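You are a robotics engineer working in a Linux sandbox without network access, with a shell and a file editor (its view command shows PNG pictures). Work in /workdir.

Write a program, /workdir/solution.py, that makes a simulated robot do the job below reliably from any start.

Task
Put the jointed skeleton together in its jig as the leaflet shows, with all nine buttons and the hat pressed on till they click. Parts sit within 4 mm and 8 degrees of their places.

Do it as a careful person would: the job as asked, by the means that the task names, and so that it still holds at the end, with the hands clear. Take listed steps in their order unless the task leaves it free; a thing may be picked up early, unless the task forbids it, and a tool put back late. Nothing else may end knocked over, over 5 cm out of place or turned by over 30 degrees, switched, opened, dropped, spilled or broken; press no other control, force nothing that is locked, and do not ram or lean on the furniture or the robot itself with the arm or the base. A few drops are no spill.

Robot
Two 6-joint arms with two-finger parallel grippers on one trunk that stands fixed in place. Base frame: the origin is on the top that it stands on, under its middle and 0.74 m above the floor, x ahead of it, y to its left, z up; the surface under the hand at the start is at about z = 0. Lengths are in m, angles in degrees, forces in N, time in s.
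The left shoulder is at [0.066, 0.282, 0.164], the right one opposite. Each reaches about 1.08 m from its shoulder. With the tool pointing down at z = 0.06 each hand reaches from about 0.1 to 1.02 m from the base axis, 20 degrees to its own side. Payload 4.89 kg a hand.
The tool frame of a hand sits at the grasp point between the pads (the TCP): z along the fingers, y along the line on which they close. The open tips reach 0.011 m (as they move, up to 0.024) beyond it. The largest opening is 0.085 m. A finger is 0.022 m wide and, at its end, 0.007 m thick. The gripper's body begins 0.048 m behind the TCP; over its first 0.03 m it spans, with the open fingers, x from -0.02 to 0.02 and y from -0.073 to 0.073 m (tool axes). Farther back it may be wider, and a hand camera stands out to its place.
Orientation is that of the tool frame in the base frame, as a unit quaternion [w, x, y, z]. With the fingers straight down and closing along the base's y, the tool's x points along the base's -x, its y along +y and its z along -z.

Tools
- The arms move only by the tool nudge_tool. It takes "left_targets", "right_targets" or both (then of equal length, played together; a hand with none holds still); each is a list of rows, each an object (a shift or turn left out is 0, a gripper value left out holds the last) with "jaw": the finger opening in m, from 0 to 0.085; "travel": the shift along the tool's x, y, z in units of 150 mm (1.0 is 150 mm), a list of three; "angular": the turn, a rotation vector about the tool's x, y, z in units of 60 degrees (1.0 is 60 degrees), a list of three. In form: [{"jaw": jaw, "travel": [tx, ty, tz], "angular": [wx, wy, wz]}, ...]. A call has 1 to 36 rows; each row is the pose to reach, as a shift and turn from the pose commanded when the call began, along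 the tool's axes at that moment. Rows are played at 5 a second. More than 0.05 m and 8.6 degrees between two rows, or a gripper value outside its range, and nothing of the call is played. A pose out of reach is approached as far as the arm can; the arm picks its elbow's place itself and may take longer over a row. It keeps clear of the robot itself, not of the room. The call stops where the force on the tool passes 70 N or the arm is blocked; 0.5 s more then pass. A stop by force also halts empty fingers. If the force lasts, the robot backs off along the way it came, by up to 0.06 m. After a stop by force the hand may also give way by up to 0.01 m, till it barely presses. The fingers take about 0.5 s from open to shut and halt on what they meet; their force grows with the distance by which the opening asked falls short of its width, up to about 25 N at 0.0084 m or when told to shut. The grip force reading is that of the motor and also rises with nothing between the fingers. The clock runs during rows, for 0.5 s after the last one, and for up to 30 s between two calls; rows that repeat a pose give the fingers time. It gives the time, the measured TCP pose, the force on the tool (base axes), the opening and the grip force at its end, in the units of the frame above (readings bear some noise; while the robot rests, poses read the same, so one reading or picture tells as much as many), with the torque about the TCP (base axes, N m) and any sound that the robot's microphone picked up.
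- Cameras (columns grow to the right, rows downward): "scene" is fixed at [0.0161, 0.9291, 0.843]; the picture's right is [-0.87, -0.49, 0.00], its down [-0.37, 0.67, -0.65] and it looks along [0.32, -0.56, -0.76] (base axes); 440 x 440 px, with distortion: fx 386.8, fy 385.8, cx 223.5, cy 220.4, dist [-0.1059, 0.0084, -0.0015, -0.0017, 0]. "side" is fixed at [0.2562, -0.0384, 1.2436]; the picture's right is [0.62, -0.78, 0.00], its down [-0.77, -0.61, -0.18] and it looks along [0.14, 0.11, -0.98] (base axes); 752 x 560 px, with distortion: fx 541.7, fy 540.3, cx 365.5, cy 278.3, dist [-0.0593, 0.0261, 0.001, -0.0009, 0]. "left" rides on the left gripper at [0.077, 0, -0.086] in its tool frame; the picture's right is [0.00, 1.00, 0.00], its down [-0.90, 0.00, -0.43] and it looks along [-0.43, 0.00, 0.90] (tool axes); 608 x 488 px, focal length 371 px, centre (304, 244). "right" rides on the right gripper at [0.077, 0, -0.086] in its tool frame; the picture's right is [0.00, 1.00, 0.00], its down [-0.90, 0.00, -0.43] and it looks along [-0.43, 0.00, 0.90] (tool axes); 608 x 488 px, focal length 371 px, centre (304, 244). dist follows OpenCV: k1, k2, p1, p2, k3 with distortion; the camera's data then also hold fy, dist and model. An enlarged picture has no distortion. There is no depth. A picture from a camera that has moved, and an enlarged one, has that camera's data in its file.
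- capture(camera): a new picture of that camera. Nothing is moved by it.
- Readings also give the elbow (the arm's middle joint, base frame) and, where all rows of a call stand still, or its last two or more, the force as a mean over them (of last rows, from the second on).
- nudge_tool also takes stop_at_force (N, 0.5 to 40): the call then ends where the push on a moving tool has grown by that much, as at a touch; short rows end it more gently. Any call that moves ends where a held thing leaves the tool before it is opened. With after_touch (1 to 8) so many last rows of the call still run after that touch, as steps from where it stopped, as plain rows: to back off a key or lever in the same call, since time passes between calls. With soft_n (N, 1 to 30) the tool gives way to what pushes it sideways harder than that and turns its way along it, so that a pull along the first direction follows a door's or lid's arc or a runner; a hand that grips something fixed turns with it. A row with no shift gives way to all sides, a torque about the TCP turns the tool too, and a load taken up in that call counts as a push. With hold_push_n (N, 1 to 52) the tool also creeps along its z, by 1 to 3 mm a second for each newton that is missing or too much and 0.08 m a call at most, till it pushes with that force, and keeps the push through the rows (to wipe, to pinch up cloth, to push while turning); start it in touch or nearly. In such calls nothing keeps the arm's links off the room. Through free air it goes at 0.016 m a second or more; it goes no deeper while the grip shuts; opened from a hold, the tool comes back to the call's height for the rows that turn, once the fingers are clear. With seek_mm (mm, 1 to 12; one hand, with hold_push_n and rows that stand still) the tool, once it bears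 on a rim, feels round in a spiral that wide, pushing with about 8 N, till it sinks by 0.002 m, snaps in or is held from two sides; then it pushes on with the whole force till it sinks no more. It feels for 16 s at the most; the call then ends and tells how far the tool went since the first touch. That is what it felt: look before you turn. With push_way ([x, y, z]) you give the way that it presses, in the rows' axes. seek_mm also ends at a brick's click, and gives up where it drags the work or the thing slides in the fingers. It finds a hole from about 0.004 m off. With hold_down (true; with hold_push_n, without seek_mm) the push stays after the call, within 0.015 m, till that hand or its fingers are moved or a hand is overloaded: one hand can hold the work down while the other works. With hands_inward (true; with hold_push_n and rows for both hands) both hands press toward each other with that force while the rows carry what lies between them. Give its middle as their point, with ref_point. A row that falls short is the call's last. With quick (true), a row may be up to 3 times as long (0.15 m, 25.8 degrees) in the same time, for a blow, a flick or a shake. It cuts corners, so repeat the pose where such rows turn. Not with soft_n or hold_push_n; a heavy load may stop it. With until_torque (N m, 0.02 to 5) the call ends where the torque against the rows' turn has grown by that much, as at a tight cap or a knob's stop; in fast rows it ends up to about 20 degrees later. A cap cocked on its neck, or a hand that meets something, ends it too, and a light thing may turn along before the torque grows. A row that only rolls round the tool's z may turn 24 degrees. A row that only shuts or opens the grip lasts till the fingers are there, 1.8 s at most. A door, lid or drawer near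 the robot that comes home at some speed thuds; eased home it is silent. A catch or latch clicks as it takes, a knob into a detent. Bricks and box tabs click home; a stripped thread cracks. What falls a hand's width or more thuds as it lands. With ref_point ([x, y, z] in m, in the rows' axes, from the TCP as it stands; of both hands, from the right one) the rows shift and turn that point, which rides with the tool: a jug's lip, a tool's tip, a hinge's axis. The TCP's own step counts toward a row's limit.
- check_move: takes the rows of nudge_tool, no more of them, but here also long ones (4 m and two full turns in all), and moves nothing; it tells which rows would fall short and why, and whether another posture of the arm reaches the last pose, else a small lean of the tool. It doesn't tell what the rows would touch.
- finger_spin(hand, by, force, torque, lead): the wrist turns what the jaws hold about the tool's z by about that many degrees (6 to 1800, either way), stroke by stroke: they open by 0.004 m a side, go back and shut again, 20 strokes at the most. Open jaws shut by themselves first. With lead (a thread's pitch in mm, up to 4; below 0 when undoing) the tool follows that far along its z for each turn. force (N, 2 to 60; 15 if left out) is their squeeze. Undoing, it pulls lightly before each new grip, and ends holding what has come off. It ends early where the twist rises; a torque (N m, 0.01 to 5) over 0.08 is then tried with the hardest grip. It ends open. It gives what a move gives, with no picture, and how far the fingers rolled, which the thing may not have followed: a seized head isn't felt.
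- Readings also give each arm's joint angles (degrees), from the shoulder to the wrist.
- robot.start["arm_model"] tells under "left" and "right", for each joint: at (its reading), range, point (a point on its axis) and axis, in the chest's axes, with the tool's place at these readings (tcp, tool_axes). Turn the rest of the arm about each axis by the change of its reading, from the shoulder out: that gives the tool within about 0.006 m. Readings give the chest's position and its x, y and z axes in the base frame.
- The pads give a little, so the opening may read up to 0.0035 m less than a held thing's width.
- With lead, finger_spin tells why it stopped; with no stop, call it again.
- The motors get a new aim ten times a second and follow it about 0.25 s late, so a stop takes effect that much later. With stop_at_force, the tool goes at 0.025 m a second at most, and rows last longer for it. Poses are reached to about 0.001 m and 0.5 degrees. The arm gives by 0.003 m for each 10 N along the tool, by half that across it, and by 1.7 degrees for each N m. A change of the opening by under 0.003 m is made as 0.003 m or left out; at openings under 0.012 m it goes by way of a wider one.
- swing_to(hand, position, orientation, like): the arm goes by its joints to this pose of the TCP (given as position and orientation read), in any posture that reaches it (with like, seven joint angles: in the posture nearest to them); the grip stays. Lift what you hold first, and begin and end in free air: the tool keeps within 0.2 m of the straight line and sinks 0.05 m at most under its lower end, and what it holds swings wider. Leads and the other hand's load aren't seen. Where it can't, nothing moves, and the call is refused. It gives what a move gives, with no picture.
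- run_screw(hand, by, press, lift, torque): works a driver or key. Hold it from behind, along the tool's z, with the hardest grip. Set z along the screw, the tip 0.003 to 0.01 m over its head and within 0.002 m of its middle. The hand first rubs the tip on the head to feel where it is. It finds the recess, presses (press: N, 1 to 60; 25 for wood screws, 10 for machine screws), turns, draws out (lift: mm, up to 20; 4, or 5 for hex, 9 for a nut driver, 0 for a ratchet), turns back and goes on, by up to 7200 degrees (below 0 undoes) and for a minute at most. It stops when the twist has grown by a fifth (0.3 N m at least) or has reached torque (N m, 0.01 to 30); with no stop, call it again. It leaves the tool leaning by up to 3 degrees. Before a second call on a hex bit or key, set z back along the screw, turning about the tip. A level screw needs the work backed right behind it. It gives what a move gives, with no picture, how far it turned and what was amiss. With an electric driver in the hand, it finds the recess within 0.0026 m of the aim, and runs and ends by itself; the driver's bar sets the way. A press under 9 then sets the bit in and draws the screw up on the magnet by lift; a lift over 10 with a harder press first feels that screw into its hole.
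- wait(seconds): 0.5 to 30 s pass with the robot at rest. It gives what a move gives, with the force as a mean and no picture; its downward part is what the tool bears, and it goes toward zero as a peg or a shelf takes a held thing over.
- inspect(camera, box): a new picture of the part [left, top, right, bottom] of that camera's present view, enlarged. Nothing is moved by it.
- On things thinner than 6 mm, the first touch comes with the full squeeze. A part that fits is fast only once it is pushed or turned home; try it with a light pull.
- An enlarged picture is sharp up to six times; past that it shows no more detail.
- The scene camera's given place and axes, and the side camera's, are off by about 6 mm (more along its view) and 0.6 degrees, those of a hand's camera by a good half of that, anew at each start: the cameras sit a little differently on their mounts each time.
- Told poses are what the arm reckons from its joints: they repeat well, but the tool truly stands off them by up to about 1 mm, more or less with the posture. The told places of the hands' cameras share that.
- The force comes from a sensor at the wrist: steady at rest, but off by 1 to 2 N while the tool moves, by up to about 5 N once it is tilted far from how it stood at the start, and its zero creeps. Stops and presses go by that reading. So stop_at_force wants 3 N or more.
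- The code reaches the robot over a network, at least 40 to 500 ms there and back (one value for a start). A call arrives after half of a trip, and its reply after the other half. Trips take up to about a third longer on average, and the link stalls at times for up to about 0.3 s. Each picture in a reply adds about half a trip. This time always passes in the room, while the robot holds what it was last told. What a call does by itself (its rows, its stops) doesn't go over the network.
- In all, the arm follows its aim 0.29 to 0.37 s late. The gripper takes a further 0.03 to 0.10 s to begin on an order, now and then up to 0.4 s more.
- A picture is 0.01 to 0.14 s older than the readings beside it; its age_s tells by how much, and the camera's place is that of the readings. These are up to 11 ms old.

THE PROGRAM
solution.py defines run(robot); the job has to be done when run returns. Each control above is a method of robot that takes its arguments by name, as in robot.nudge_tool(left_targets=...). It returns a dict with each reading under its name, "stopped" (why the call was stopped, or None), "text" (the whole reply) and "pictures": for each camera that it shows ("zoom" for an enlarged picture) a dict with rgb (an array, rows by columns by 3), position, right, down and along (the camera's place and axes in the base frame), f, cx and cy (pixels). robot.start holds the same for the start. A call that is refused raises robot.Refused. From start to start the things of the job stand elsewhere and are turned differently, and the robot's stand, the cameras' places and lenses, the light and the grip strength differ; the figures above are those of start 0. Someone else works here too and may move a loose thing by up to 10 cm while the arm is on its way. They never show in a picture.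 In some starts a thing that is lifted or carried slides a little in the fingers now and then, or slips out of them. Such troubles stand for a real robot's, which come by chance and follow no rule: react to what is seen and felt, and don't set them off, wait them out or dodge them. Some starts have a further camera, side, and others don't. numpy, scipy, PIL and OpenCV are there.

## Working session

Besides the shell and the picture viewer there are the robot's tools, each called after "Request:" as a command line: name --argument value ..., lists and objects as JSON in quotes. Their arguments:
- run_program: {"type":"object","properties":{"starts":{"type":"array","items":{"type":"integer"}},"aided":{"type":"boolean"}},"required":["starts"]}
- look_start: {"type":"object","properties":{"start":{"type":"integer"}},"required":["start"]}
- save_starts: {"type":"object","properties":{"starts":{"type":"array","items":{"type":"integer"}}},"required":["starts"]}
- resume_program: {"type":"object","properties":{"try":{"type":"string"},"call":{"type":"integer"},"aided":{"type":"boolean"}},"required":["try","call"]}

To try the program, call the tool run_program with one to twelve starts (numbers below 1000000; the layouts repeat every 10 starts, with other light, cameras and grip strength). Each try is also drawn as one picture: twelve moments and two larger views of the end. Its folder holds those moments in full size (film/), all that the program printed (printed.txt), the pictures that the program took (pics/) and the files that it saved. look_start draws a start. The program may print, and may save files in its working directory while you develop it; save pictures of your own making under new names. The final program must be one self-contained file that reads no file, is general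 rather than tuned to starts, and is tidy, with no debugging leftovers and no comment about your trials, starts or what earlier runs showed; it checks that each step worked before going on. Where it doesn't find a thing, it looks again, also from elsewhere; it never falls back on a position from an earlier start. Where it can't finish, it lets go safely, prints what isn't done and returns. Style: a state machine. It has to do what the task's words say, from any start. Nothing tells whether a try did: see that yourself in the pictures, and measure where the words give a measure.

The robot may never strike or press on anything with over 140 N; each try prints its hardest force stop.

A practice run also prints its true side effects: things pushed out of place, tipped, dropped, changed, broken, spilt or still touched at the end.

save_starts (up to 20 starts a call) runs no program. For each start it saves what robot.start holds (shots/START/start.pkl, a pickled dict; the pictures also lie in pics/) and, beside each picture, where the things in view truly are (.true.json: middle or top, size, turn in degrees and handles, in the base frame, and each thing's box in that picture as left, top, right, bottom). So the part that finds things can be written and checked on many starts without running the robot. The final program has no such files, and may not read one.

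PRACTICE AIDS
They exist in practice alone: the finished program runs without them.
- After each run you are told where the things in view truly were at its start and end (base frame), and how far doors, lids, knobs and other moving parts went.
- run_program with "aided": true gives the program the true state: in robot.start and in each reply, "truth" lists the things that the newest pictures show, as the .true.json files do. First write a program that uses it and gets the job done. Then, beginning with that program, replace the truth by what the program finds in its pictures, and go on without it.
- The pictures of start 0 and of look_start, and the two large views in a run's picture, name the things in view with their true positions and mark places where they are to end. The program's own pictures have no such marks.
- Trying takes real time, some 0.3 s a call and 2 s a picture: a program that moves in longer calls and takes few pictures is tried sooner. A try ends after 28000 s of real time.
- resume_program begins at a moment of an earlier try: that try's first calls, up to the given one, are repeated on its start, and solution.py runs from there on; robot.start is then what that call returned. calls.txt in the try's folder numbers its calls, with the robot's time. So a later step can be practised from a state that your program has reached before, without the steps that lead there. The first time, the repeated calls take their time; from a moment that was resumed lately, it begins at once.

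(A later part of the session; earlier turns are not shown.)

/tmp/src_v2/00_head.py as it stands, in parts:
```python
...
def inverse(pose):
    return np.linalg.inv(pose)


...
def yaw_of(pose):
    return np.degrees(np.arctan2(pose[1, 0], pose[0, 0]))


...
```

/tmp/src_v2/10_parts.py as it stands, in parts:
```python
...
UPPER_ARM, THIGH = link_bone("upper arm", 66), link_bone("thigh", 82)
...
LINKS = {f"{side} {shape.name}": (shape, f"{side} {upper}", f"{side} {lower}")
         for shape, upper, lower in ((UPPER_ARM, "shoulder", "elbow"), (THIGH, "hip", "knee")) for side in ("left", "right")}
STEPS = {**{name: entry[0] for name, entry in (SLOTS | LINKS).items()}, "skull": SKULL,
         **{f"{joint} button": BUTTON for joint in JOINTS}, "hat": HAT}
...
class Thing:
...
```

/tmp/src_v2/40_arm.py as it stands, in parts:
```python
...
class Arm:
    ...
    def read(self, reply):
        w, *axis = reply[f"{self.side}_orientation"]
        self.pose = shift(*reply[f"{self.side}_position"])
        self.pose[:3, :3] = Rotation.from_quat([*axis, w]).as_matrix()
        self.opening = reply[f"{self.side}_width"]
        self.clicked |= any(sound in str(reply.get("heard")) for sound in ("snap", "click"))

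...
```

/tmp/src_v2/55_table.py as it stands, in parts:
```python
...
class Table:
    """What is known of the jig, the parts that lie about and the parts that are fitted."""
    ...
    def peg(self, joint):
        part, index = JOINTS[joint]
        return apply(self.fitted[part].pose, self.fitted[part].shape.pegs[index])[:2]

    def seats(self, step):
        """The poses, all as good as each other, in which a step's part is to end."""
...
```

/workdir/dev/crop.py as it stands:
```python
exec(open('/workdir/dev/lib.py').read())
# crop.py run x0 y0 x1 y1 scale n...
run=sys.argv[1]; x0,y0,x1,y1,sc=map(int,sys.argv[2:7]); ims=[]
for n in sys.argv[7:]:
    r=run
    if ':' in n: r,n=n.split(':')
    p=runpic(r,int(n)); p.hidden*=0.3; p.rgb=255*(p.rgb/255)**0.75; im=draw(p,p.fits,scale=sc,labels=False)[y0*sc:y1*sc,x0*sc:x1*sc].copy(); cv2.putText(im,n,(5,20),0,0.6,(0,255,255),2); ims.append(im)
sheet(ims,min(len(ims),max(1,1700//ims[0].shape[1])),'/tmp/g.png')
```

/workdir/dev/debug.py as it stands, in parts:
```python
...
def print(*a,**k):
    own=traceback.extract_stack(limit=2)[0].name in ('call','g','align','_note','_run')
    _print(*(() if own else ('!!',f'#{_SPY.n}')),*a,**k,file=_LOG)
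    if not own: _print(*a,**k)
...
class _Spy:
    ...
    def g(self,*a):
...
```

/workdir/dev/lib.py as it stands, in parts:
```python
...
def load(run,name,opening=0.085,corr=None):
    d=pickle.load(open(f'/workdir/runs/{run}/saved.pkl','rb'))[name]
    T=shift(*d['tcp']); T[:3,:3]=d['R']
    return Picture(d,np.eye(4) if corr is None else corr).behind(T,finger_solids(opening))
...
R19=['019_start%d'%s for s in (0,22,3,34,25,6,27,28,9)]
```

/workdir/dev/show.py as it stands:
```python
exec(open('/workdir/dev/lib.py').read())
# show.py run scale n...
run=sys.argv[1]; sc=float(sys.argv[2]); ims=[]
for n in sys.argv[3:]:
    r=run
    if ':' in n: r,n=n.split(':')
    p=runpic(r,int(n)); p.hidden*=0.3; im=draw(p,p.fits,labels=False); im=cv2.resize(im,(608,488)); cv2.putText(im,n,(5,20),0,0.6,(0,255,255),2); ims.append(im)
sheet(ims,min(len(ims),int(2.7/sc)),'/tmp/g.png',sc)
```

View /tmp/g.png

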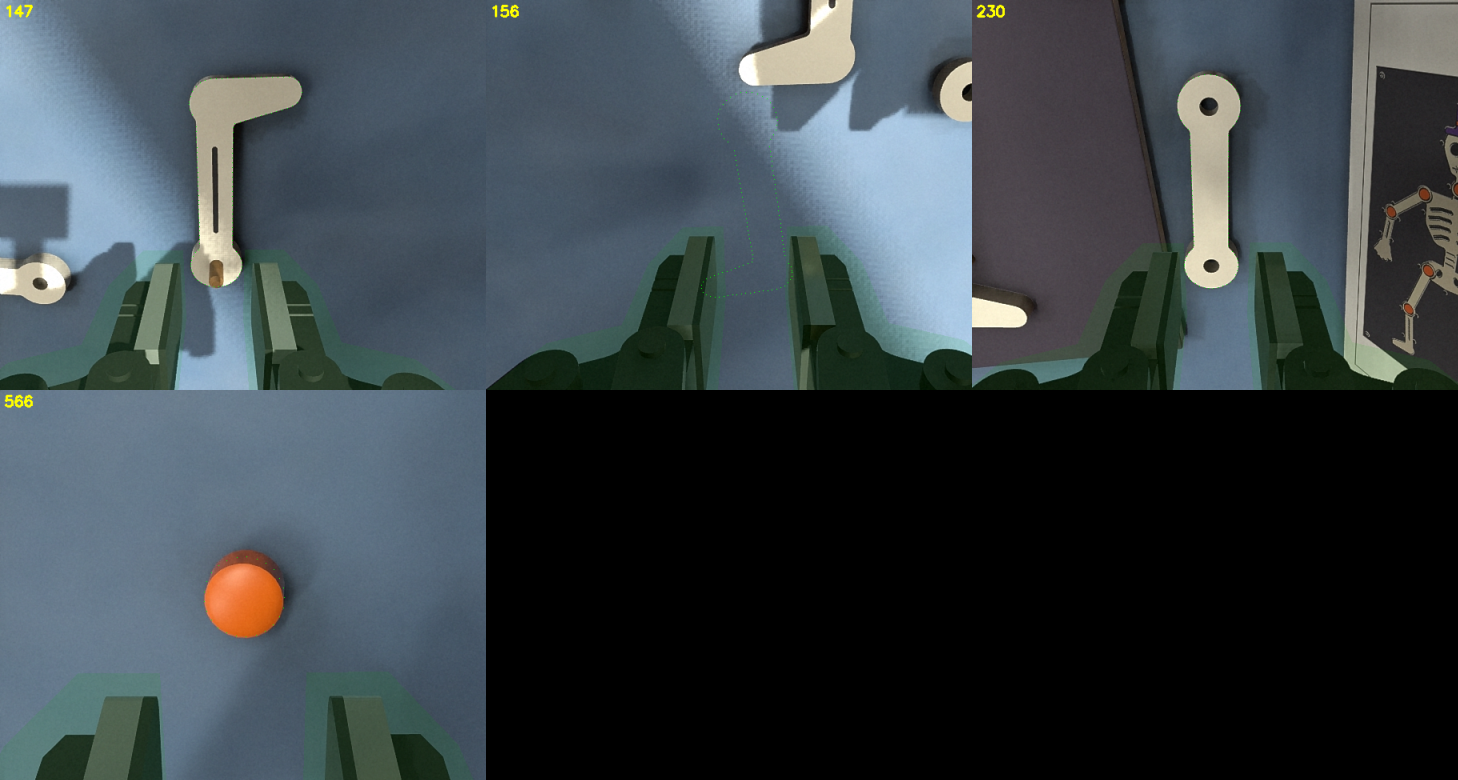

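```bash
cd /workdir; cat > dev/seg.sh <<'E'
#!/bin/sh
# seg.sh RUN FROM TO
awk -v a=$2 -v b=$3 '{n=-1; if (match($0,/[#@][0-9]+/)) n=substr($0,RSTART+1,RLENGTH-1)+0; if(n>=0) cur=n; if(cur>=a&&cur<=b) print}' /workdir/runs/$1/log.txt | cut -c1-190
E
chmod +x dev/seg.sh; for x in "3 425 470" "34 262 305" "27 192 235" "9 222 290"; do set -- $x; echo "== $1"; dev/seg.sh 019_start$1 $2 $3 | grep -v "n=5 \[6\]"; done
```

```text
== 3
    #425 l n=10 [7] -> p=[255.4 -20.9  42.3] F=[-2.5, 1.7, 4.6] w=0.0136  
       short 1.8 side [0.04 0.09]
    pic#429 check/assembly: d=[ 0.57 -0.02 -0.03] rot=[-0.26 -0.04 -0.01] match=0.85 share=0.46
    pic#429 check/thigh: d=[ 0.01  0.07 -0.78] rot=[ 0.49  0.53 -0.19] match=0.98 share=0.96
[596.3s @429 1013s] right thigh: left at (440.7,-383.5,0.1 y107.7 t0.0) direct=True lean=0 w=14 idle=60.0 cost=1.2
    pic#432 approach/thigh: d=[0.04 0.48 0.14] rot=[0.   0.01 0.06] match=1.00 share=0.98
       short 0.3 side [-0.22 -0.1 ]
    pic#442 sight/thigh: d=[-0.43  0.7   0.03] rot=[-0.07  0.31  0.1 ] match=0.90 share=0.42
    pic#442 sight/assembly: d=[ 0.09 -0.3   0.05] rot=[-0.08  0.06  0.05] match=0.91 share=0.31
    #445 l n=10 [7] -> p=[335.9 -23.   54.5] F=[-0.8, 0.9, -0.2] w=0.0136  STOP
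       short 14.0 side [-0.2  -0.06]
!! #445 right thigh: the part doesn't go down on its seat
  recover -> set_aside
    #452 l n=10 [3] -> p=[ 441.  -268.9   25.8] F=[-1.4, 0.3, 0.6] w=0.0136  STOP
       short 4.2 side [-0.62 -1.04]
  set_aside -> choose
[631.9s @454 1045s] right thigh: left at (440.0,-270.0,0.0 y-28.7 t0.0) direct=True lean=0 w=14 idle=60.0 cost=1.1
    pic#457 approach/thigh: d=[ 1.58  0.05 -0.01] rot=[0.   0.   0.34] match=1.00 share=0.96
       short -0.1 side [-0.28 -0.42]
    pic#465 sight/thigh: d=[ 0.71  0.04 -0.08] rot=[0.02 0.2  0.21] match=1.00 share=0.42
    pic#465 sight/assembly: d=[0.32 0.63 0.23] rot=[ 0.02 -0.05  0.14] match=0.74 share=0.41
    #470 l n=10 [7] -> p=[334.8 -21.2  42.2] F=[-0.3, 1.3, 1.4] w=0.0136  STOP
       short 2.4 side [-0.85  0.04]
== 34
    pic#265 check/assembly: d=[ 0.31  0.78 -0.61] rot=[-0.01 -0.06 -0.5 ] match=0.92 share=0.42
    pic#265 check/thigh: d=[ 0.87 -0.4  -1.06] rot=[ 0.21  0.6  -0.24] match=0.95 share=0.96
[536.9s @265 919s] right thigh: left at (359.4,-182.5,0.0 y114.0 t0.0) direct=True lean=0 w=14 idle=60.0 cost=1.0
    pic#268 approach/thigh: d=[ 0.33  1.2  -0.02] rot=[ 0.    0.01 -0.29] match=1.00 share=0.96
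       short -0.3 side [ 0.17 -0.22]
    pic#276 sight/thigh: d=[ 0.02  0.61 -0.24] rot=[ 0.01  0.34 -0.35] match=0.87 share=0.42
    pic#276 sight/assembly: d=[ 0.33  0.65 -0.53] rot=[ 0.05 -0.06 -0.48] match=0.94 share=0.35
    #281 l n=10 [7] -> p=[385.2  26.2  53.3] F=[0.3, 0.1, 0.2] w=0.0135  STOP
       short 13.2 side [-0.75  0.05]
!! #281 right thigh: the part doesn't go down on its seat
  recover -> set_aside
    #288 l n=10 [3] -> p=[ 379.7 -178.8   25.8] F=[0.2, 0.6, 0.9] w=0.0135  STOP
       short 5.1 side [-0.11  0.6 ]
  set_aside -> choose
[579.7s @290 966s] right thigh: left at (380.0,-180.0,0.0 y-73.4 t0.0) direct=True lean=0 w=14 idle=60.0 cost=1.0
    pic#294 approach/thigh: d=[ 1.11  0.7  -0.11] rot=[-0.   0.   0.8] match=1.00 share=1.00
       short 0.3 side [0.4  0.68]
    pic#304 sight/thigh: d=[ 0.15  0.52 -0.16] rot=[ 0.06  0.53 -0.4 ] match=0.88 share=0.42
    pic#304 sight/assembly: d=[ 0.34  0.45 -0.46] rot=[ 0.04 -0.03 -0.52] match=0.96 share=0.35
== 27
    pic#192 check/assembly: d=[-0.44  0.03  0.24] rot=[-0.01 -0.05  0.1 ] match=0.97 share=0.46
    pic#192 check/upper arm: d=[ 0.79  0.24 -2.41] rot=[ 0.01  1.04 -0.02] match=0.98 share=0.97
[443.7s @192 689s] right upper arm: left at (448.7,501.4,0.1 y160.3 t0.0) direct=True lean=0 w=14 idle=60.0 cost=1.6
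    pic#198 approach/upper arm: d=[ 0.32 -0.08 -0.03] rot=[ 0.    0.   -0.03] match=1.00 share=1.00
       short 0.5 side [-0.15  0.06]
    pic#208 sight/upper arm: d=[ 0.21 -0.46 -0.14] rot=[ 0.01  0.43 -0.1 ] match=1.00 share=0.40
    pic#208 sight/assembly: d=[-0.71 -0.94  0.15] rot=[0.   0.01 0.29] match=0.85 share=0.35
    #211 l n=10 [7] -> p=[415.3 150.4  55.1] F=[-0.9, -0.2, 0.2] w=0.0137  STOP
       short 14.8 side [0.18 0.04]
!! #211 right upper arm: the part doesn't go down on its seat
  recover -> set_aside
    #217 l n=10 [3] -> p=[409.2 389.5  25.5] F=[-0.4, -0.3, 0.9] w=0.0137  STOP
       short 3.9 side [-0.74  0.93]
  set_aside -> choose
[481.8s @219 726s] right upper arm: left at (410.0,390.0,0.0 y92.9 t0.0) direct=True lean=0 w=14 idle=60.0 cost=0.4
    pic#222 approach/upper arm: d=[ 0.9  -0.47 -0.02] rot=[0.   0.   0.02] match=1.00 share=1.00
       short -0.2 side [-0.23  0.06]
    pic#229 sight/upper arm: d=[-0.13 -0.61 -0.28] rot=[-0.03  0.21 -0.11] match=1.00 share=0.40
    pic#229 sight/assembly: d=[-1.04 -1.03  0.03] rot=[ 0.02 -0.02  0.52] match=0.85 share=0.35
    #234 l n=10 [7] -> p=[415.7 150.4  41.9] F=[-1.0, 0.1, 5.5] w=0.0137  
       short 3.3 side [-0.02 -0.15]
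== 9
    pic#223 check/assembly: d=[0.46 1.59 0.1 ] rot=[-0.12 -0.13 -0.01] match=0.85 share=0.32
    pic#223 check/right shin: d=[ 0.09  0.34 -0.78] rot=[-0.48  0.4   0.12] match=1.00 share=0.97
[453.1s @223 808s] left upper arm: right at (290.5,-284.8,0.1 y162.6 t0.0) direct=True lean=0 w=14 idle=60.0 cost=0.6
    pic#226 approach/upper arm: d=[ 0.05 -0.14  0.03] rot=[-0.    0.   -0.03] match=1.00 share=1.00
       short -0.4 side [ 0.56 -0.11]
    pic#236 sight/upper arm: d=[-0.17  0.13 -0.31] rot=[-0.04 -0.17 -0.3 ] match=0.96 share=0.40
    pic#236 sight/assembly: d=[-0.42  0.41  0.24] rot=[ 0.03 -0.    0.16] match=0.98 share=0.31
    #241 r n=10 [7] -> p=[275.   99.7  53.8] F=[0.5, -0.4, 0.0] w=0.0137  STOP
       short 14.7 side [-0.01  0.07]
!! #241 left upper arm: the part doesn't go down on its seat
  recover -> set_aside
    #248 r n=10 [3] -> p=[378.6 360.   24.9] F=[0.4, -0.4, 1.3] w=0.0137  STOP
       short 4.4 side [-0.43  1.28]
  set_aside -> choose
[499.1s @250 840s] left upper arm: right at (380.0,360.0,0.0 y-1.6 t0.0) direct=True lean=0 w=14 idle=60.0 cost=1.0
    pic#254 approach/upper arm: d=[ 0.73  1.57 -0.07] rot=[-0.   0.  -0.4] match=0.93 share=1.00
       short 0.5 side [ 0.18 -0.11]
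    pic#262 sight/upper arm: d=[-0.23  0.16 -0.13] rot=[ 0.04  0.07 -0.47] match=0.94 share=0.40
    pic#262 sight/assembly: d=[-0.41  0.61  0.28] rot=[-0.03 -0.04  0.11] match=0.87 share=0.32
    #265 r n=10 [7] -> p=[274.2  99.2  46.2] F=[0.3, 0.5, 1.1] w=0.0137  STOP
       short 5.8 side [-0.27  0.01]
!! #265 left upper arm: the part doesn't go down on its seat
  recover -> set_aside
    #271 r n=10 [3] -> p=[378.7 360.   29. ] F=[0.5, -0.4, 1.5] w=0.0137  STOP
       short 7.3 side [ 0.01 -1.47]
  set_aside -> choose
[529.8s @273 875s] left upper arm: right at (380.0,360.0,0.0 y-1.8 t0.0) direct=True lean=0 w=14 idle=60.0 cost=1.0
    pic#276 approach/upper arm: d=[-0.12  1.5  -0.  ] rot=[-0.   0.  -0.2] match=0.92 share=0.99
       short 0.3 side [0.04 0.1 ]
    pic#284 sight/upper arm: d=[ 0.81  0.27 -0.15] rot=[ 0.02  0.05 -0.3 ] match=0.98 share=0.40
    pic#284 sight/assembly: d=[0.28 0.5  0.26] rot=[-0.03 -0.03  0.11] match=0.89 share=0.32
    #288 r n=10 [7] -> p=[274.8  99.3  42.3] F=[-0.9, -1.6, 6.1] w=0.0137  
       short 2.4 side [0.19 0.19]
```

```bash
cd /workdir; cat dev/truth.py; python3 - <<'E'
import json,glob
f=sorted(glob.glob('/workdir/shots/0/pics/*side*.true.json'))[0]; d=json.load(open(f)); print(json.dumps(d)[:1200])
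E
cat > /tmp/a.py <<'E'
exec(open('/workdir/dev/lib.py').read())
for run in R19:
    L=pickle.load(open(f'runs/{run}/log.pkl','rb')); out=[]
    for name,(shape,a,b) in LINKS.items():
        n=min(k for k,S in L['states'].items() if name in S['fitted']); S=L['states'][n]
        T=Table(); T.jig=S['jig']; T.fitted={k:Thing(STEPS[k],v) for k,v in S['fitted'].items()}
        d=np.linalg.norm(T.peg(a)-T.peg(b))*1e3-(66 if shape is UPPER_ARM else 82)
        seat=T.seats(name)[0]; e=inverse(seat)@T.fitted[name].pose
        out.append(f'{name[0]}{name[-3:]} dl={d:+.1f} e=({e[0,3]*1e3:+.1f},{e[1,3]*1e3:+.1f},{(yaw_of(e)+90)%180-90:+.1f})')
    print(run[9:],*out)
E
python3 /tmp/a.py
```

```text
import json,glob,pickle,numpy as np
def things(s):
    seen={}
    for f in glob.glob(f'/workdir/shots/{s}/pics/*.true.json'):
        for t in json.load(open(f))['things']: seen[(t['name'],tuple(t['centre']))]=t
    return list(seen.values())
{"time_s": 0.0, "things": [{"name": "rib cage", "centre": [0.269, 0.396, 0.011], "size": [0.114, 0.153, 0.022], "yaw": -6.0, "tilt": 0, "foot_top_z": [0.0, 0.022], "box": [195, 231, 258, 293]}, {"name": "forearm bone", "centre": [0.138, 0.618, 0.011], "size": [0.034, 0.094, 0.022], "yaw": 120.0, "tilt": 0, "foot_top_z": [0.0, 0.022], "box": [118, 228, 133, 248]}, {"name": "shin bone", "centre": [0.584, 0.629, 0.011], "size": [0.042, 0.09, 0.022], "yaw": -100.0, "tilt": 0, "foot_top_z": [0.0, 0.022], "box": [222, 100, 259, 126]}, {"name": "forearm bone", "centre": [0.328, -0.19, 0.011], "size": [0.034, 0.094, 0.022], "yaw": 125.0, "tilt": 0, "foot_top_z": [0.0, 0.022], "box": [432, 379, 447, 421]}, {"name": "shin bone", "centre": [0.445, -0.187, 0.011], "size": [0.042, 0.09, 0.022], "yaw": -165.0, "tilt": 0, "foot_top_z": [0.0, 0.022], "box": [448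, 344, 490, 364]}, {"name": "skull", "centre": [0.105, -0.23, 0.007], "size": [0.054, 0.088, 0.014], "yaw": -104.0, "tilt": 0, "foot_top_z": [0.0, 0.014], "box": [375, 473, 410, 507]}, {"name": "upper arm bone", "centre": [0.34, 0.672, 0.004], "size": [0.022, 0.088, 0.008], "yaw": 147.0, "tilt": 0, "foot_top_z": [0.0, 0.008], "box": [154, 1
0 larm dl=-0.1 e=(+0.3,+0.3,-0.0) rarm dl=-0.2 e=(-0.2,-0.2,-0.2) ligh dl=+0.2 e=(+0.5,+0.3,-0.0) righ dl=+0.3 e=(+0.0,+0.2,+0.0)
22 larm dl=+0.4 e=(-0.2,+0.2,-0.3) rarm dl=-0.1 e=(-0.1,+0.7,+0.1) ligh dl=+0.6 e=(+0.3,+0.3,+0.3) righ dl=-0.4 e=(+0.6,-0.0,+0.4)
3 larm dl=+1.0 e=(+0.3,+0.4,-0.3) rarm dl=-1.0 e=(+0.5,-0.4,-0.5) ligh dl=+0.3 e=(-0.0,-0.1,+0.2) righ dl=-0.5 e=(-0.0,-0.4,-0.1)
34 larm dl=-1.2 e=(-0.1,+1.3,-0.0) rarm dl=+0.4 e=(+0.0,-0.4,+0.2) ligh dl=-0.4 e=(-0.4,+0.9,+0.2) righ dl=-0.9 e=(+0.1,+0.2,-0.2)
25 larm dl=-1.2 e=(-0.1,+0.2,-0.0) rarm dl=+0.2 e=(+0.2,-0.5,+0.2) ligh dl=-0.8 e=(+0.4,+1.0,+0.2) righ dl=-0.5 e=(+0.5,-0.3,+0.1)
6 larm dl=+1.5 e=(+0.8,+0.4,-0.3) rarm dl=-0.8 e=(+0.1,-0.2,+0.3) ligh dl=+1.4 e=(-0.1,-0.9,-0.2) righ dl=-0.3 e=(-0.2,-0.7,+0.1)
27 larm dl=+1.1 e=(+0.2,+0.9,+0.0) rarm dl=+1.1 e=(-0.2,-0.8,+0.1) ligh dl=+0.8 e=(-0.2,+0.1,-0.2) righ dl=+1.9 e=(+0.2,-0.2,+0.0)
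28 larm dl=-1.1 e=(+0.2,-0.2,-0.2) rarm dl=-0.5 e=(+0.2,+1.1,+0.1) ligh dl=-0.2 e=(+0.3,-0.5,+0.1) righ dl=-0.3 e=(+0.0,-0.1,-0.1)
9 larm dl=-0.9 e=(-0.2,+0.4,+0.4) rarm dl=+0.3 e=(-0.0,-0.2,-0.3) ligh dl=+0.1 e=(-0.3,+0.6,+0.1) righ dl=+0.2 e=(-0.3,-0.3,+0.1)
```

```bash
cd /workdir; python3 dev/crop.py 019_start3 154 40 454 440 2 442 019_start34:276 019_start27:208 019_start9:236 2>&1 | tail -1; python3 - <<'E'
import cv2
im=cv2.imread('/tmp/g.png'); print(im.shape)
import numpy as np
im=np.hstack([im[:800],im[800:]]); cv2.imwrite('/tmp/g.png',cv2.resize(im,None,fx=0.8,fy=0.8,interpolation=cv2.INTER_AREA))
E
```

```text
(1600, 1200, 3)
```

View /tmp/g.png

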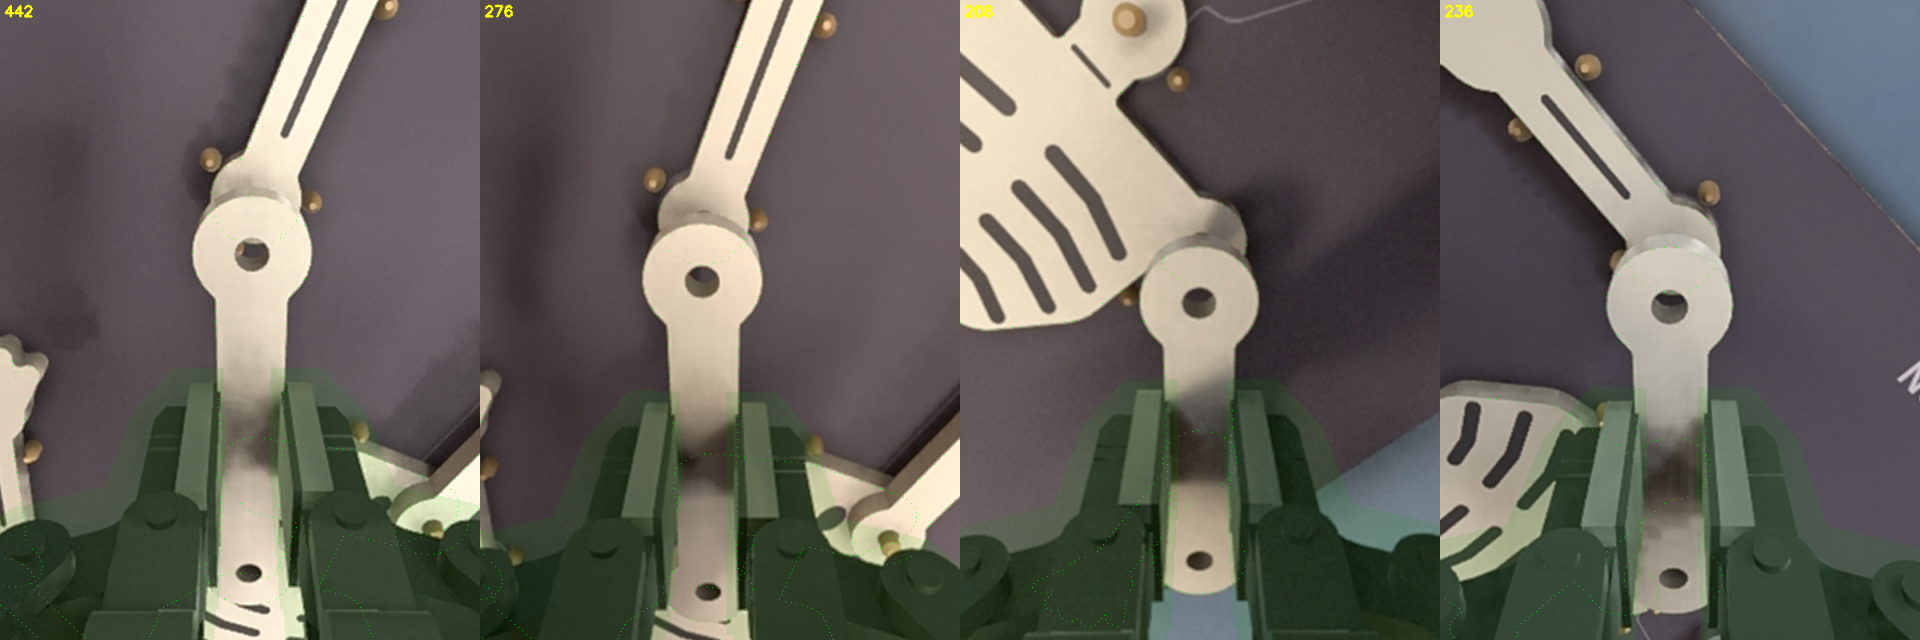

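```bash
cd /workdir; dev/seg.sh 019_start6 76 125 | grep -v "n=5 \[6\]"; dev/seg.sh 019_start9 120 145| grep -v "n=5 \[6\]"; python3 dev/show.py 019_start6 0.9 86 019_start9:131 019_start34:326
```

```text
    pic#76 approach/rib cage: d=[ 0.19  0.6  -0.1 ] rot=[ 0.   -0.   -0.49] match=0.95 share=0.60
       short -0.2 side [ 0.45 -0.47]
    pic#86 sight/rib cage: d=[ 0.24  0.95 -0.46] rot=[ 0.21  0.64 -1.32] match=0.48 share=0.27
!! #86 rib cage: the part doesn't lie right in the fingers
  recover -> set_aside
    #90 r n=20 [] -> p=[334.  -99.6  77.2] F=[-0.8, -0.4, -0.3] w=0.0  stopped in row 9 (right hand): the held thing left the tool; the commanded pose is now the measured one
!! #90 rib cage: stopped in row 9 (right hand): the held thing left the tool; the commanded pose is now the measured one
  recover -> choose
[299.8s @96 646s] rib cage: right at (249.6,40.5,14.6 y6.0 t6.3) direct=False lean=0 w=16 idle=60.0 cost=8.6 ASKEW
    pic#99 approach/rib cage: d=[-0.22 -0.06  0.11] rot=[-0.11  0.13  0.01] match=0.96 share=0.60
       short 0.5 side [-0.11  0.23]
    #110 r n=10 [3] -> p=[ 473.7 -571.7   26.1] F=[0.3, -0.6, 0.1] w=0.016  STOP
       short 4.3 side [-0.3   0.44]
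  set_aside -> choose
[336.1s @112 674s] rib cage: right at (463.3,-474.8,0.0 y5.9 t0.0) direct=True lean=0 w=16 idle=60.0 cost=0.7
    pic#116 approach/rib cage: d=[0.13 0.64 0.03] rot=[-0.    0.01 -0.46] match=0.99 share=0.83
       short 0.1 side [ 0.55 -0.54]
    pic#121 approach/forearm: d=[-0.4   1.57 -0.27] rot=[ 0.   -0.   -0.62] match=0.92 share=0.95
       short -0.3 side [-0.59  0.33]
    pic#131 sight/forearm: d=[ 2.5  -0.02  0.76] rot=[-0.1  -0.29  1.08] match=0.56 share=0.57
!! #131 right forearm: the part doesn't lie right in the fingers
  recover -> set_aside
    #137 r n=10 [3] -> p=[ 527.  -229.4   34.8] F=[0.3, -0.2, 1.4] w=0.0137  STOP
       short 13.6 side [ 0.33 -0.25]
  set_aside -> choose
[327.5s @139 704s] right forearm: right at (521.0,-205.4,0.0 y14.5 t0.0) direct=True lean=0 w=14 idle=60.0 cost=0.9
    pic#143 approach/forearm: d=[ 1.73  0.21 -0.34] rot=[ 0.   -0.01 -0.4 ] match=0.94 share=0.84
```

View /tmp/g.png

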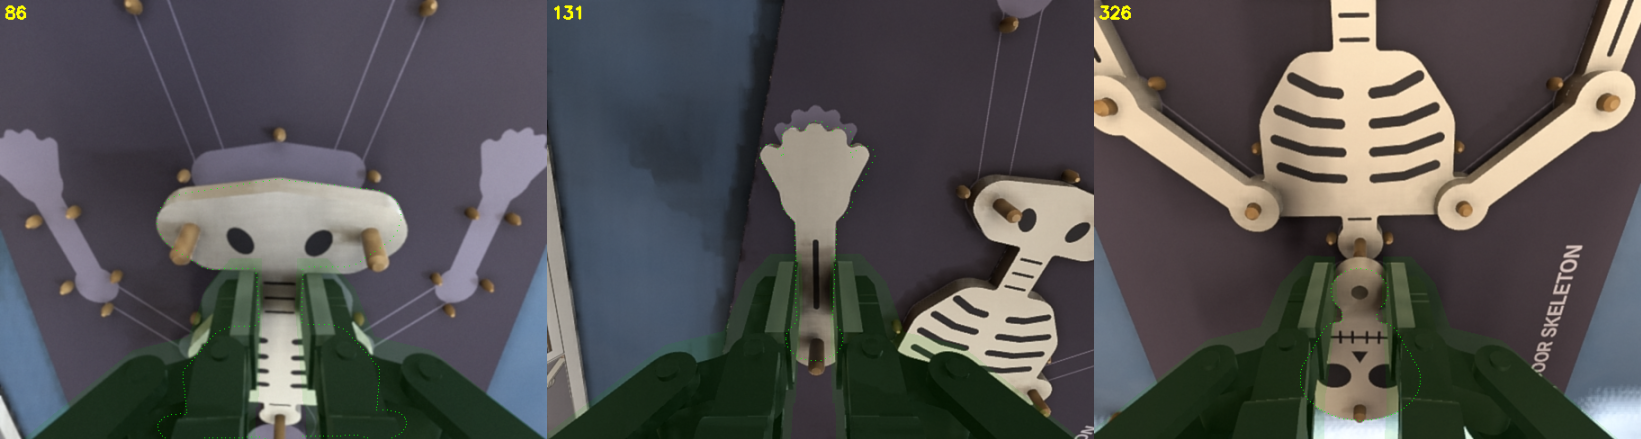

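```bash
cd /workdir; dev/seg.sh 019_start28 478 503 | grep -v "n=5 \[6\]"; echo; dev/seg.sh 019_start25 84 175| grep -v "n=5 \[6\]"; grep -E "^\[" runs/019_start41/log.txt | head -12 | cut -c1-150
```

```text
    #481 l n=6 [7] -> p=[316.7  66.1  53.1] F=[-0.4, -0.7, 1.6] w=0.0158  STOP
       short 3.3 side [-0.51  0.2 ]
    #482 l n=5 [25] -> p=[317.1  65.9  51.8] F=[-4.5, 2.5, 19.9] w=0.0158 {'heard': 'snap'} 
       short 7.1 side [0.16 0.14]
    pic#486 check/assembly: d=[ 0.05 -0.15 -0.02] rot=[ 0.07 -0.    0.12] match=0.90 share=0.53
    pic#486 check/button: d=[ 0.23 -0.05  0.23] rot=[-0.  0.  0.] match=0.96 share=1.00
[932.9s @486 1306s] right hip button: left at (161.5,384.7,0.0 y-0.0 t0.0) direct=False lean=45 w=16 idle=60.0 cost=22.6
    pic#489 approach/button: d=[-1.77 -1.91 -1.77] rot=[ 0.  0. -0.] match=1.00 share=1.00
    #494 l n=7 [6] -> p=[172.6 378.7  28.2] F=[0.4, 2.2, -1.9] w=0.0227  
       short 0.4 side [-0.4   1.03]
!! #496 right hip button: there is no free spot on the table
  recover -> set_aside
!! #498 right hip button: there is no free spot on the table
  recover -> set_aside
!! #500 right hip button: there is no free spot on the table
  recover -> set_aside
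!! #502 right hip button: there is no free spot on the table
  recover -> set_aside

    #84 l n=2 [] -> p=[264.8 493.2  38.4] F=[0.8, -0.8, 0.2] w=0.0232 {'head pan, tilt': [11.3, 62.9]} 
       short -0.1 side [ 0.45 -0.09]
    #86 l n=2 [] -> p=[261.7 488.2  27.4] F=[0.8, -0.8, 0.5] w=0.0161 {'head pan, tilt': [11.3, 62.9]} 
    #87 l n=5 [] -> p=[275.5 512.1  74.8] F=[0.3, -1.1, -0.5] w=0.0161 {'head pan, tilt': [11.3, 62.9]} 
    #89 l n=20 [] -> p=[380.1 286.3  76. ] F=[0.8, 0.7, -0.3] w=0.0 {'head pan, tilt': [11.4, 62.9]} stopped in row 11 (left hand): the held thing left the tool; the commanded pose is now th
!! #89 rib cage: stopped in row 11 (left hand): the held thing left the tool; the commanded pose is now the measured one
    #90 l n=2 [] -> p=[380.  286.4  76.2] F=[0.6, 0.5, -0.1] w=0.0 {'head pan, tilt': [11.3, 62.9]} 
    #92 l n=5 [] -> p=[378.  259.1 200. ] F=[0.5, 0.1, -0.7] w=0.0852 {'head pan, tilt': [11.3, 62.9]} 
  recover -> choose
    #95 l n=6 [] -> p=[381.7 385.   89.1] F=[0.2, 0.0, 0.1] w=0.0232 {'head pan, tilt': [11.3, 62.9]} 
[291.5s @93 701s] rib cage: left at (351.2,286.1,11.8 y161.2 t4.9) direct=False lean=0 w=16 idle=60.0 cost=8.5 ASKEW
    pic#96 approach/rib cage: d=[ 0.47 -0.2  -0.02] rot=[-0.03  0.04  0.04] match=1.00 share=0.82
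    #97 l n=4 [] -> p=[382.7 379.9  40. ] F=[0.5, -0.3, 0.2] w=0.0232 {'head pan, tilt': [11.3, 62.9]} 
       short -0.2 side [-0.27  0.11]
    #99 l n=2 [] -> p=[382.7 378.9  29.2] F=[1.0, 0.0, 0.3] w=0.0161 {'head pan, tilt': [11.3, 62.9]} 
    #100 l n=4 [] -> p=[381.8 382.   65.7] F=[0.5, -0.1, -0.7] w=0.0161 {'head pan, tilt': [11.3, 62.9]} 
    #102 l n=20 [] -> p=[366.   44.7  71. ] F=[0.9, 0.2, -0.9] w=0.0161 {'head pan, tilt': [11.3, 62.9]} 
    #103 l n=14 [] -> p=[ 550.9 -269.5   72.4] F=[1.0, 0.6, -0.9] w=0.0161 {'head pan, tilt': [11.3, 62.9]} 
    #104 l n=3 [] -> p=[ 551.  -269.6   44.8] F=[0.5, 0.9, -0.8] w=0.0161 {'head pan, tilt': [11.3, 62.9]} 
    #105 l n=10 [3] -> p=[ 551.3 -269.5   34.8] F=[1.0, 0.7, 0.1] w=0.0161 {'head pan, tilt': [11.3, 62.9]} STOP
       short 13.6 side [-0.5  -1.19]
    #106 l n=2 [] -> p=[ 551.3 -269.5   34.8] F=[0.6, 0.5, -0.2] w=0.0232 {'head pan, tilt': [11.3, 62.9]} 
    #107 l n=4 [] -> p=[ 551.  -269.6   95.2] F=[0.6, 0.0, -0.1] w=0.0232 {'head pan, tilt': [11.3, 62.9]} 
  set_aside -> choose
    #109 l n=2 [] -> p=[ 550.6 -269.7   85.1] F=[1.0, 0.0, 0.4] w=0.0232 {'head pan, tilt': [11.3, 62.9]} 
[318.9s @107 729s] rib cage: left at (581.0,-178.0,0.0 y-18.7 t0.0) direct=True lean=0 w=16 idle=60.0 cost=1.2
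    pic#110 approach/rib cage: d=[0.08 1.95 0.14] rot=[-0.    0.   -0.15] match=0.99 share=0.81
    #111 l n=4 [] -> p=[ 552.  -269.9   36.5] F=[0.7, 0.3, -0.2] w=0.0232 {'head pan, tilt': [11.3, 62.9]} 
    #112 l n=2 [] -> p=[ 552.3 -270.9   35.6] F=[0.9, 0.3, -0.4] w=0.0232 {'head pan, tilt': [11.3, 62.9]} 
    #113 l n=2 [] -> p=[ 552.1 -270.    36.7] F=[0.8, 0.3, 0.0] w=0.0232 {'head pan, tilt': [11.3, 62.9]} 
    #114 l n=2 [] -> p=[ 552.1 -270.4   36.6] F=[0.9, 0.4, -0.4] w=0.0232 {'head pan, tilt': [11.3, 62.9]} 
       short 9.3 side [ 0.13 -0.08]
!! #115 rib cage: the fingers met something on the way down
    #116 l n=2 [] -> p=[ 552.  -270.5   34.6] F=[1.1, 0.7, -0.7] w=0.0271 {'head pan, tilt': [11.3, 62.9]} 
    #117 l n=6 [] -> p=[ 551.7 -270.5   94.6] F=[0.5, 0.2, -0.4] w=0.0271 {'head pan, tilt': [11.3, 62.9]} 
  recover -> choose
    #119 l n=20 [] -> p=[ 551.7 -270.8   86.9] F=[0.7, 0.8, -0.1] w=0.0232 {'head pan, tilt': [11.3, 62.9]} 
    #120 l n=5 [] -> p=[ 552.4 -270.5   85.4] F=[0.6, -0.2, 0.2] w=0.0232 {'head pan, tilt': [11.3, 62.9]} 
[337.3s @117 742s] rib cage: left at (582.7,-178.4,0.0 y-18.5 t0.0) direct=True lean=0 w=16 idle=60.0 cost=1.4
    pic#121 approach/rib cage: d=[-0.22  0.23  0.01] rot=[ 0.    0.   -0.02] match=0.97 share=0.59
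    #122 l n=4 [] -> p=[ 552.3 -269.5   36.3] F=[0.9, 0.4, -0.1] w=0.0232 {'head pan, tilt': [11.3, 62.9]} 
    #123 l n=2 [] -> p=[ 551.4 -270.7   36.4] F=[1.0, 0.3, -0.2] w=0.0232 {'head pan, tilt': [11.3, 62.9]} 
    #124 l n=2 [] -> p=[ 552.4 -270.6   36.6] F=[0.7, 0.2, -0.3] w=0.0232 {'head pan, tilt': [11.3, 62.9]} 
    #125 l n=2 [] -> p=[ 551.  -269.6   36.1] F=[0.8, 0.1, 0.1] w=0.0232 {'head pan, tilt': [11.3, 62.9]} 
       short 9.5 side [ 0.51 -0.61]
!! #126 rib cage: the fingers met something on the way down
    #127 l n=2 [] -> p=[ 551.3 -269.4   34.8] F=[0.9, 0.3, -0.4] w=0.0271 {'head pan, tilt': [11.3, 62.9]} 
    #128 l n=6 [] -> p=[ 550.9 -269.5   94.7] F=[0.8, -0.1, -0.7] w=0.0271 {'head pan, tilt': [11.3, 62.9]} 
  recover -> choose
    #130 l n=20 [] -> p=[ 556.8 -255.7   88.9] F=[1.2, -0.3, 0.2] w=0.0232 {'head pan, tilt': [11.3, 62.9]} 
    #131 l n=6 [] -> p=[ 557.9 -252.8   87.1] F=[0.7, -0.4, -0.1] w=0.0232 {'head pan, tilt': [11.3, 62.9]} 
[356.7s @128 756s] rib cage: left at (582.5,-178.2,0.0 y-18.5 t0.0) direct=False lean=15 w=16 idle=60.0 cost=10.6
    pic#132 approach/rib cage: d=[-0.1   0.18  0.01] rot=[ 0. -0.  0.] match=1.00 share=0.86
    #133 l n=4 [] -> p=[ 553.9 -264.9   37.7] F=[1.0, -1.1, -0.3] w=0.0232 {'head pan, tilt': [11.3, 62.9]} 
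    #134 l n=2 [] -> p=[ 554.1 -266.    38.9] F=[1.1, -0.1, -0.5] w=0.0232 {'head pan, tilt': [11.3, 62.9]} 
    #135 l n=2 [] -> p=[ 552.8 -265.2   37.7] F=[0.9, -0.4, -0.6] w=0.0232 {'head pan, tilt': [11.3, 62.9]} 
    #136 l n=2 [] -> p=[ 554.2 -265.7   38.7] F=[1.0, -0.3, -0.3] w=0.0232 {'head pan, tilt': [11.3, 62.9]} 
       short 7.9 side [ 0.51 -0.92]
!! #137 rib cage: the fingers met something on the way down
    #138 l n=2 [] -> p=[ 553.9 -267.    35.1] F=[0.8, -0.9, -0.3] w=0.0271 {'head pan, tilt': [11.3, 62.9]} 
    #139 l n=6 [] -> p=[ 558.5 -250.7   95.3] F=[1.1, -0.4, -0.4] w=0.0271 {'head pan, tilt': [11.3, 62.9]} 
  recover -> choose
    #141 l n=6 [] -> p=[ 546.9 -287.6   87.5] F=[0.5, 0.7, 0.0] w=0.0232 {'head pan, tilt': [11.3, 62.9]} 
[370.6s @139 769s] rib cage: left at (582.7,-178.3,0.0 y-18.5 t0.0) direct=False lean=15 w=16 idle=60.0 cost=10.7
    pic#142 approach/rib cage: d=[ 0.17 -0.36 -0.07] rot=[-0.01 -0.    0.04] match=0.99 share=0.82
    #143 l n=4 [] -> p=[ 550.  -274.6   38.5] F=[0.5, 0.2, -0.5] w=0.0232 {'head pan, tilt': [11.3, 62.9]} 
    #145 l n=1 [] -> p=[ 551.5 -272.4   29.7] F=[0.4, 0.3, 0.8] w=0.0232 {'head pan, tilt': [11.3, 62.9]} 
       short 2.3 side [-0.52 -0.73]
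    #146 l n=2 [] -> p=[ 551.3 -273.    30.3] F=[0.1, -0.2, 1.7] w=0.0161 {'head pan, tilt': [11.3, 62.9]} 
    #147 l n=5 [] -> p=[ 546.5 -284.4   77.3] F=[0.5, 0.2, -1.2] w=0.0161 {'head pan, tilt': [11.3, 62.9]} 
    #149 l n=2 [] -> p=[ 545.5 -284.5   78.2] F=[0.6, 0.4, -0.8] w=0.0161 {'head pan, tilt': [11.3, 62.9]} 
    #150 l n=3 [] -> p=[ 547.5 -277.7   49.8] F=[0.9, 0.3, -1.0] w=0.0161 {'head pan, tilt': [11.3, 62.9]} 
    #151 l n=10 [3] -> p=[ 549.7 -272.8   30.5] F=[0.6, 0.1, 0.2] w=0.0161 {'head pan, tilt': [11.3, 62.9]} STOP
       short 4.2 side [-0.08 -0.53]
    #152 l n=2 [] -> p=[ 549.6 -272.8   30.5] F=[0.5, 0.3, -0.3] w=0.0228 {'head pan, tilt': [11.3, 62.9]} 
    #153 l n=4 [] -> p=[ 544.3 -287.7   90.2] F=[0.2, 0.5, -0.7] w=0.0232 {'head pan, tilt': [11.3, 62.9]} 
  set_aside -> choose
    #155 l n=2 [] -> p=[ 545.4 -287.2   87.7] F=[0.4, 0.8, -0.4] w=0.0228 {'head pan, tilt': [11.3, 62.9]} 
[390.7s @153 787s] rib cage: left at (580.6,-177.8,0.0 y-18.3 t0.0) direct=False lean=15 w=16 idle=60.0 cost=10.7
    pic#156 approach/rib cage: d=[ 0.18  1.13 -0.07] rot=[ 0.04  0.   -0.16] match=0.99 share=0.82
    #157 l n=4 [] -> p=[ 549.9 -274.7   37.7] F=[0.8, 0.9, -0.4] w=0.0228 {'head pan, tilt': [11.3, 62.9]} 
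    #159 l n=1 [] -> p=[ 550.7 -272.9   29.7] F=[0.8, 0.3, 0.7] w=0.0232 {'head pan, tilt': [11.3, 62.9]} 
       short 2.4 side [ 0.   -0.28]
    #160 l n=2 [] -> p=[ 550.7 -273.    29.7] F=[0.9, -0.2, 0.1] w=0.0161 {'head pan, tilt': [11.3, 62.9]} 
    #161 l n=5 [] -> p=[ 546.6 -284.8   77.5] F=[0.7, 0.3, -1.0] w=0.0161 {'head pan, tilt': [11.4, 62.9]} 
    #163 l n=2 [] -> p=[ 545.6 -285.2   77.3] F=[0.4, 0.5, -0.9] w=0.0161 {'head pan, tilt': [11.3, 62.9]} 
    #164 l n=3 [] -> p=[ 548.8 -277.8   50. ] F=[0.4, 0.1, -0.6] w=0.0161 {'head pan, tilt': [11.3, 62.9]} 
    #165 l n=10 [3] -> p=[ 549.9 -272.5   29.6] F=[1.1, 0.5, -0.2] w=0.0161 {'head pan, tilt': [11.3, 62.9]} STOP
       short 3.8 side [-0.33 -0.33]
    #166 l n=2 [] -> p=[ 549.8 -272.6   29.6] F=[0.8, 0.0, -0.3] w=0.0228 {'head pan, tilt': [11.3, 62.9]} 
    #167 l n=4 [] -> p=[ 544.8 -288.    89.1] F=[0.5, 0.3, -0.8] w=0.0232 {'head pan, tilt': [11.3, 62.9]} 
  set_aside -> choose
    #169 l n=2 [] -> p=[ 544.7 -287.9   87.7] F=[0.2, 0.2, -0.8] w=0.0232 {'head pan, tilt': [11.3, 62.9]} 
[410.7s @167 804s] rib cage: left at (580.0,-177.6,0.0 y-17.8 t0.0) direct=False lean=15 w=16 idle=60.0 cost=10.7
    pic#170 approach/rib cage: d=[-0.08  0.79  0.01] rot=[ 0.03 -0.   -0.1 ] match=1.00 share=0.82
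    #171 l n=4 [] -> p=[ 549.7 -275.    38.3] F=[0.5, -0.1, -0.4] w=0.0228 {'head pan, tilt': [11.3, 62.9]} 
    #173 l n=1 [] -> p=[ 551.1 -272.1   28.6] F=[0.2, 0.1, 0.9] w=0.0228 {'head pan, tilt': [11.3, 62.9]} 
       short 1.1 side [-0.77 -0.5 ]
    #174 l n=2 [] -> p=[ 551.1 -272.3   29. ] F=[0.7, 0.3, 0.7] w=0.0161 {'head pan, tilt': [11.4, 62.9]} 
    #175 l n=5 [] -> p=[ 547.2 -284.5   76. ] F=[0.6, 0.2, -0.9] w=0.0161 {'head pan, tilt': [11.3, 62.9]} 
[202.6s @68 546s] rib cage: right at (139.6,240.4,0.2 y54.7 t0.0) direct=True lean=0 w=16 idle=60.0 cost=1.0
[241.7s @88 574s] left forearm: left at (285.1,-464.0,0.1 y141.8 t0.0) direct=True lean=0 w=14 idle=160.0 cost=3.2
[293.9s @111 607s] right forearm: right at (171.9,454.3,0.1 y46.8 t0.0) direct=False lean=30 w=14 idle=160.0 cost=15.1
[328.2s @131 627s] right forearm: left at (354.0,474.5,0.0 y46.7 t0.0) direct=True lean=0 w=14 idle=60.0 cost=1.7
[357.9s @156 648s] left shin: left at (310.6,336.6,-0.0 y-81.3 t0.0) direct=False lean=15 w=14 idle=60.0 cost=9.8
[386.6s @172 670s] left shin: left at (351.8,398.8,0.0 y143.8 t0.0) direct=False lean=0 w=14 idle=60.0 cost=8.4
[405.9s @189 686s] left shin: left at (351.9,398.7,0.0 y144.1 t0.0) direct=False lean=0 w=14 idle=60.0 cost=8.4
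[423.2s @202 699s] left shin: left at (375.5,415.0,0.0 y-170.4 t0.0) direct=False lean=0 w=14 idle=60.0 cost=8.6
[442.6s @218 715s] left shin: left at (375.9,415.0,0.0 y-169.9 t0.0) direct=False lean=0 w=14 idle=60.0 cost=8.6
[458.6s @231 731s] left shin: left at (376.2,414.9,0.0 y-169.3 t0.0) direct=False lean=0 w=14 idle=60.0 cost=8.6
[478.0s @247 746s] left shin: left at (376.5,414.9,0.0 y-168.8 t0.0) direct=False lean=0 w=14 idle=60.0 cost=8.6
[497.2s @263 759s] left shin: left at (376.8,414.9,0.0 y-168.2 t0.0) direct=False lean=0 w=14 idle=60.0 cost=8.6
```

```bash
cd /workdir; dev/seg.sh 019_start25 104 140| grep -E "\[6\]|\[3\]" | sed "s/{'head pan, tilt[^}]*}//"; sed -n '111,116p' runs/019_start25/calls.txt; ls runs/019_start25/film | head -20; python3 dev/show.py 019_start25 0.9 110 121 132
```

```text
    #105 l n=10 [3] -> p=[ 551.3 -269.5   34.8] F=[1.0, 0.7, 0.1] w=0.0161  STOP
    #115 l n=5 [6] -> p=[ 551.9 -270.5   34.6] F=[0.8, 0.1, 0.7] w=0.0232  STOP
    #126 l n=5 [6] -> p=[ 551.3 -269.5   34.8] F=[1.1, 0.4, 0.4] w=0.0232  STOP
    #137 l n=5 [6] -> p=[ 553.9 -267.    35.1] F=[1.0, -1.0, 0.1] w=0.0232  STOP
111 321.1 s nudge_tool
112 322.3 s nudge_tool
113 323.5 s nudge_tool
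114 324.8 s nudge_tool
115 326.5 s nudge_tool
116 327.8 s nudge_tool
00_0s.png
01_73s.png
02_121s.png
03_235s.png
04_339s.png
05_521s.png
06_719s.png
07_1037s.png
08_1215s.png
09_1502s.png
10_1768s.png
11_2085s.png
```

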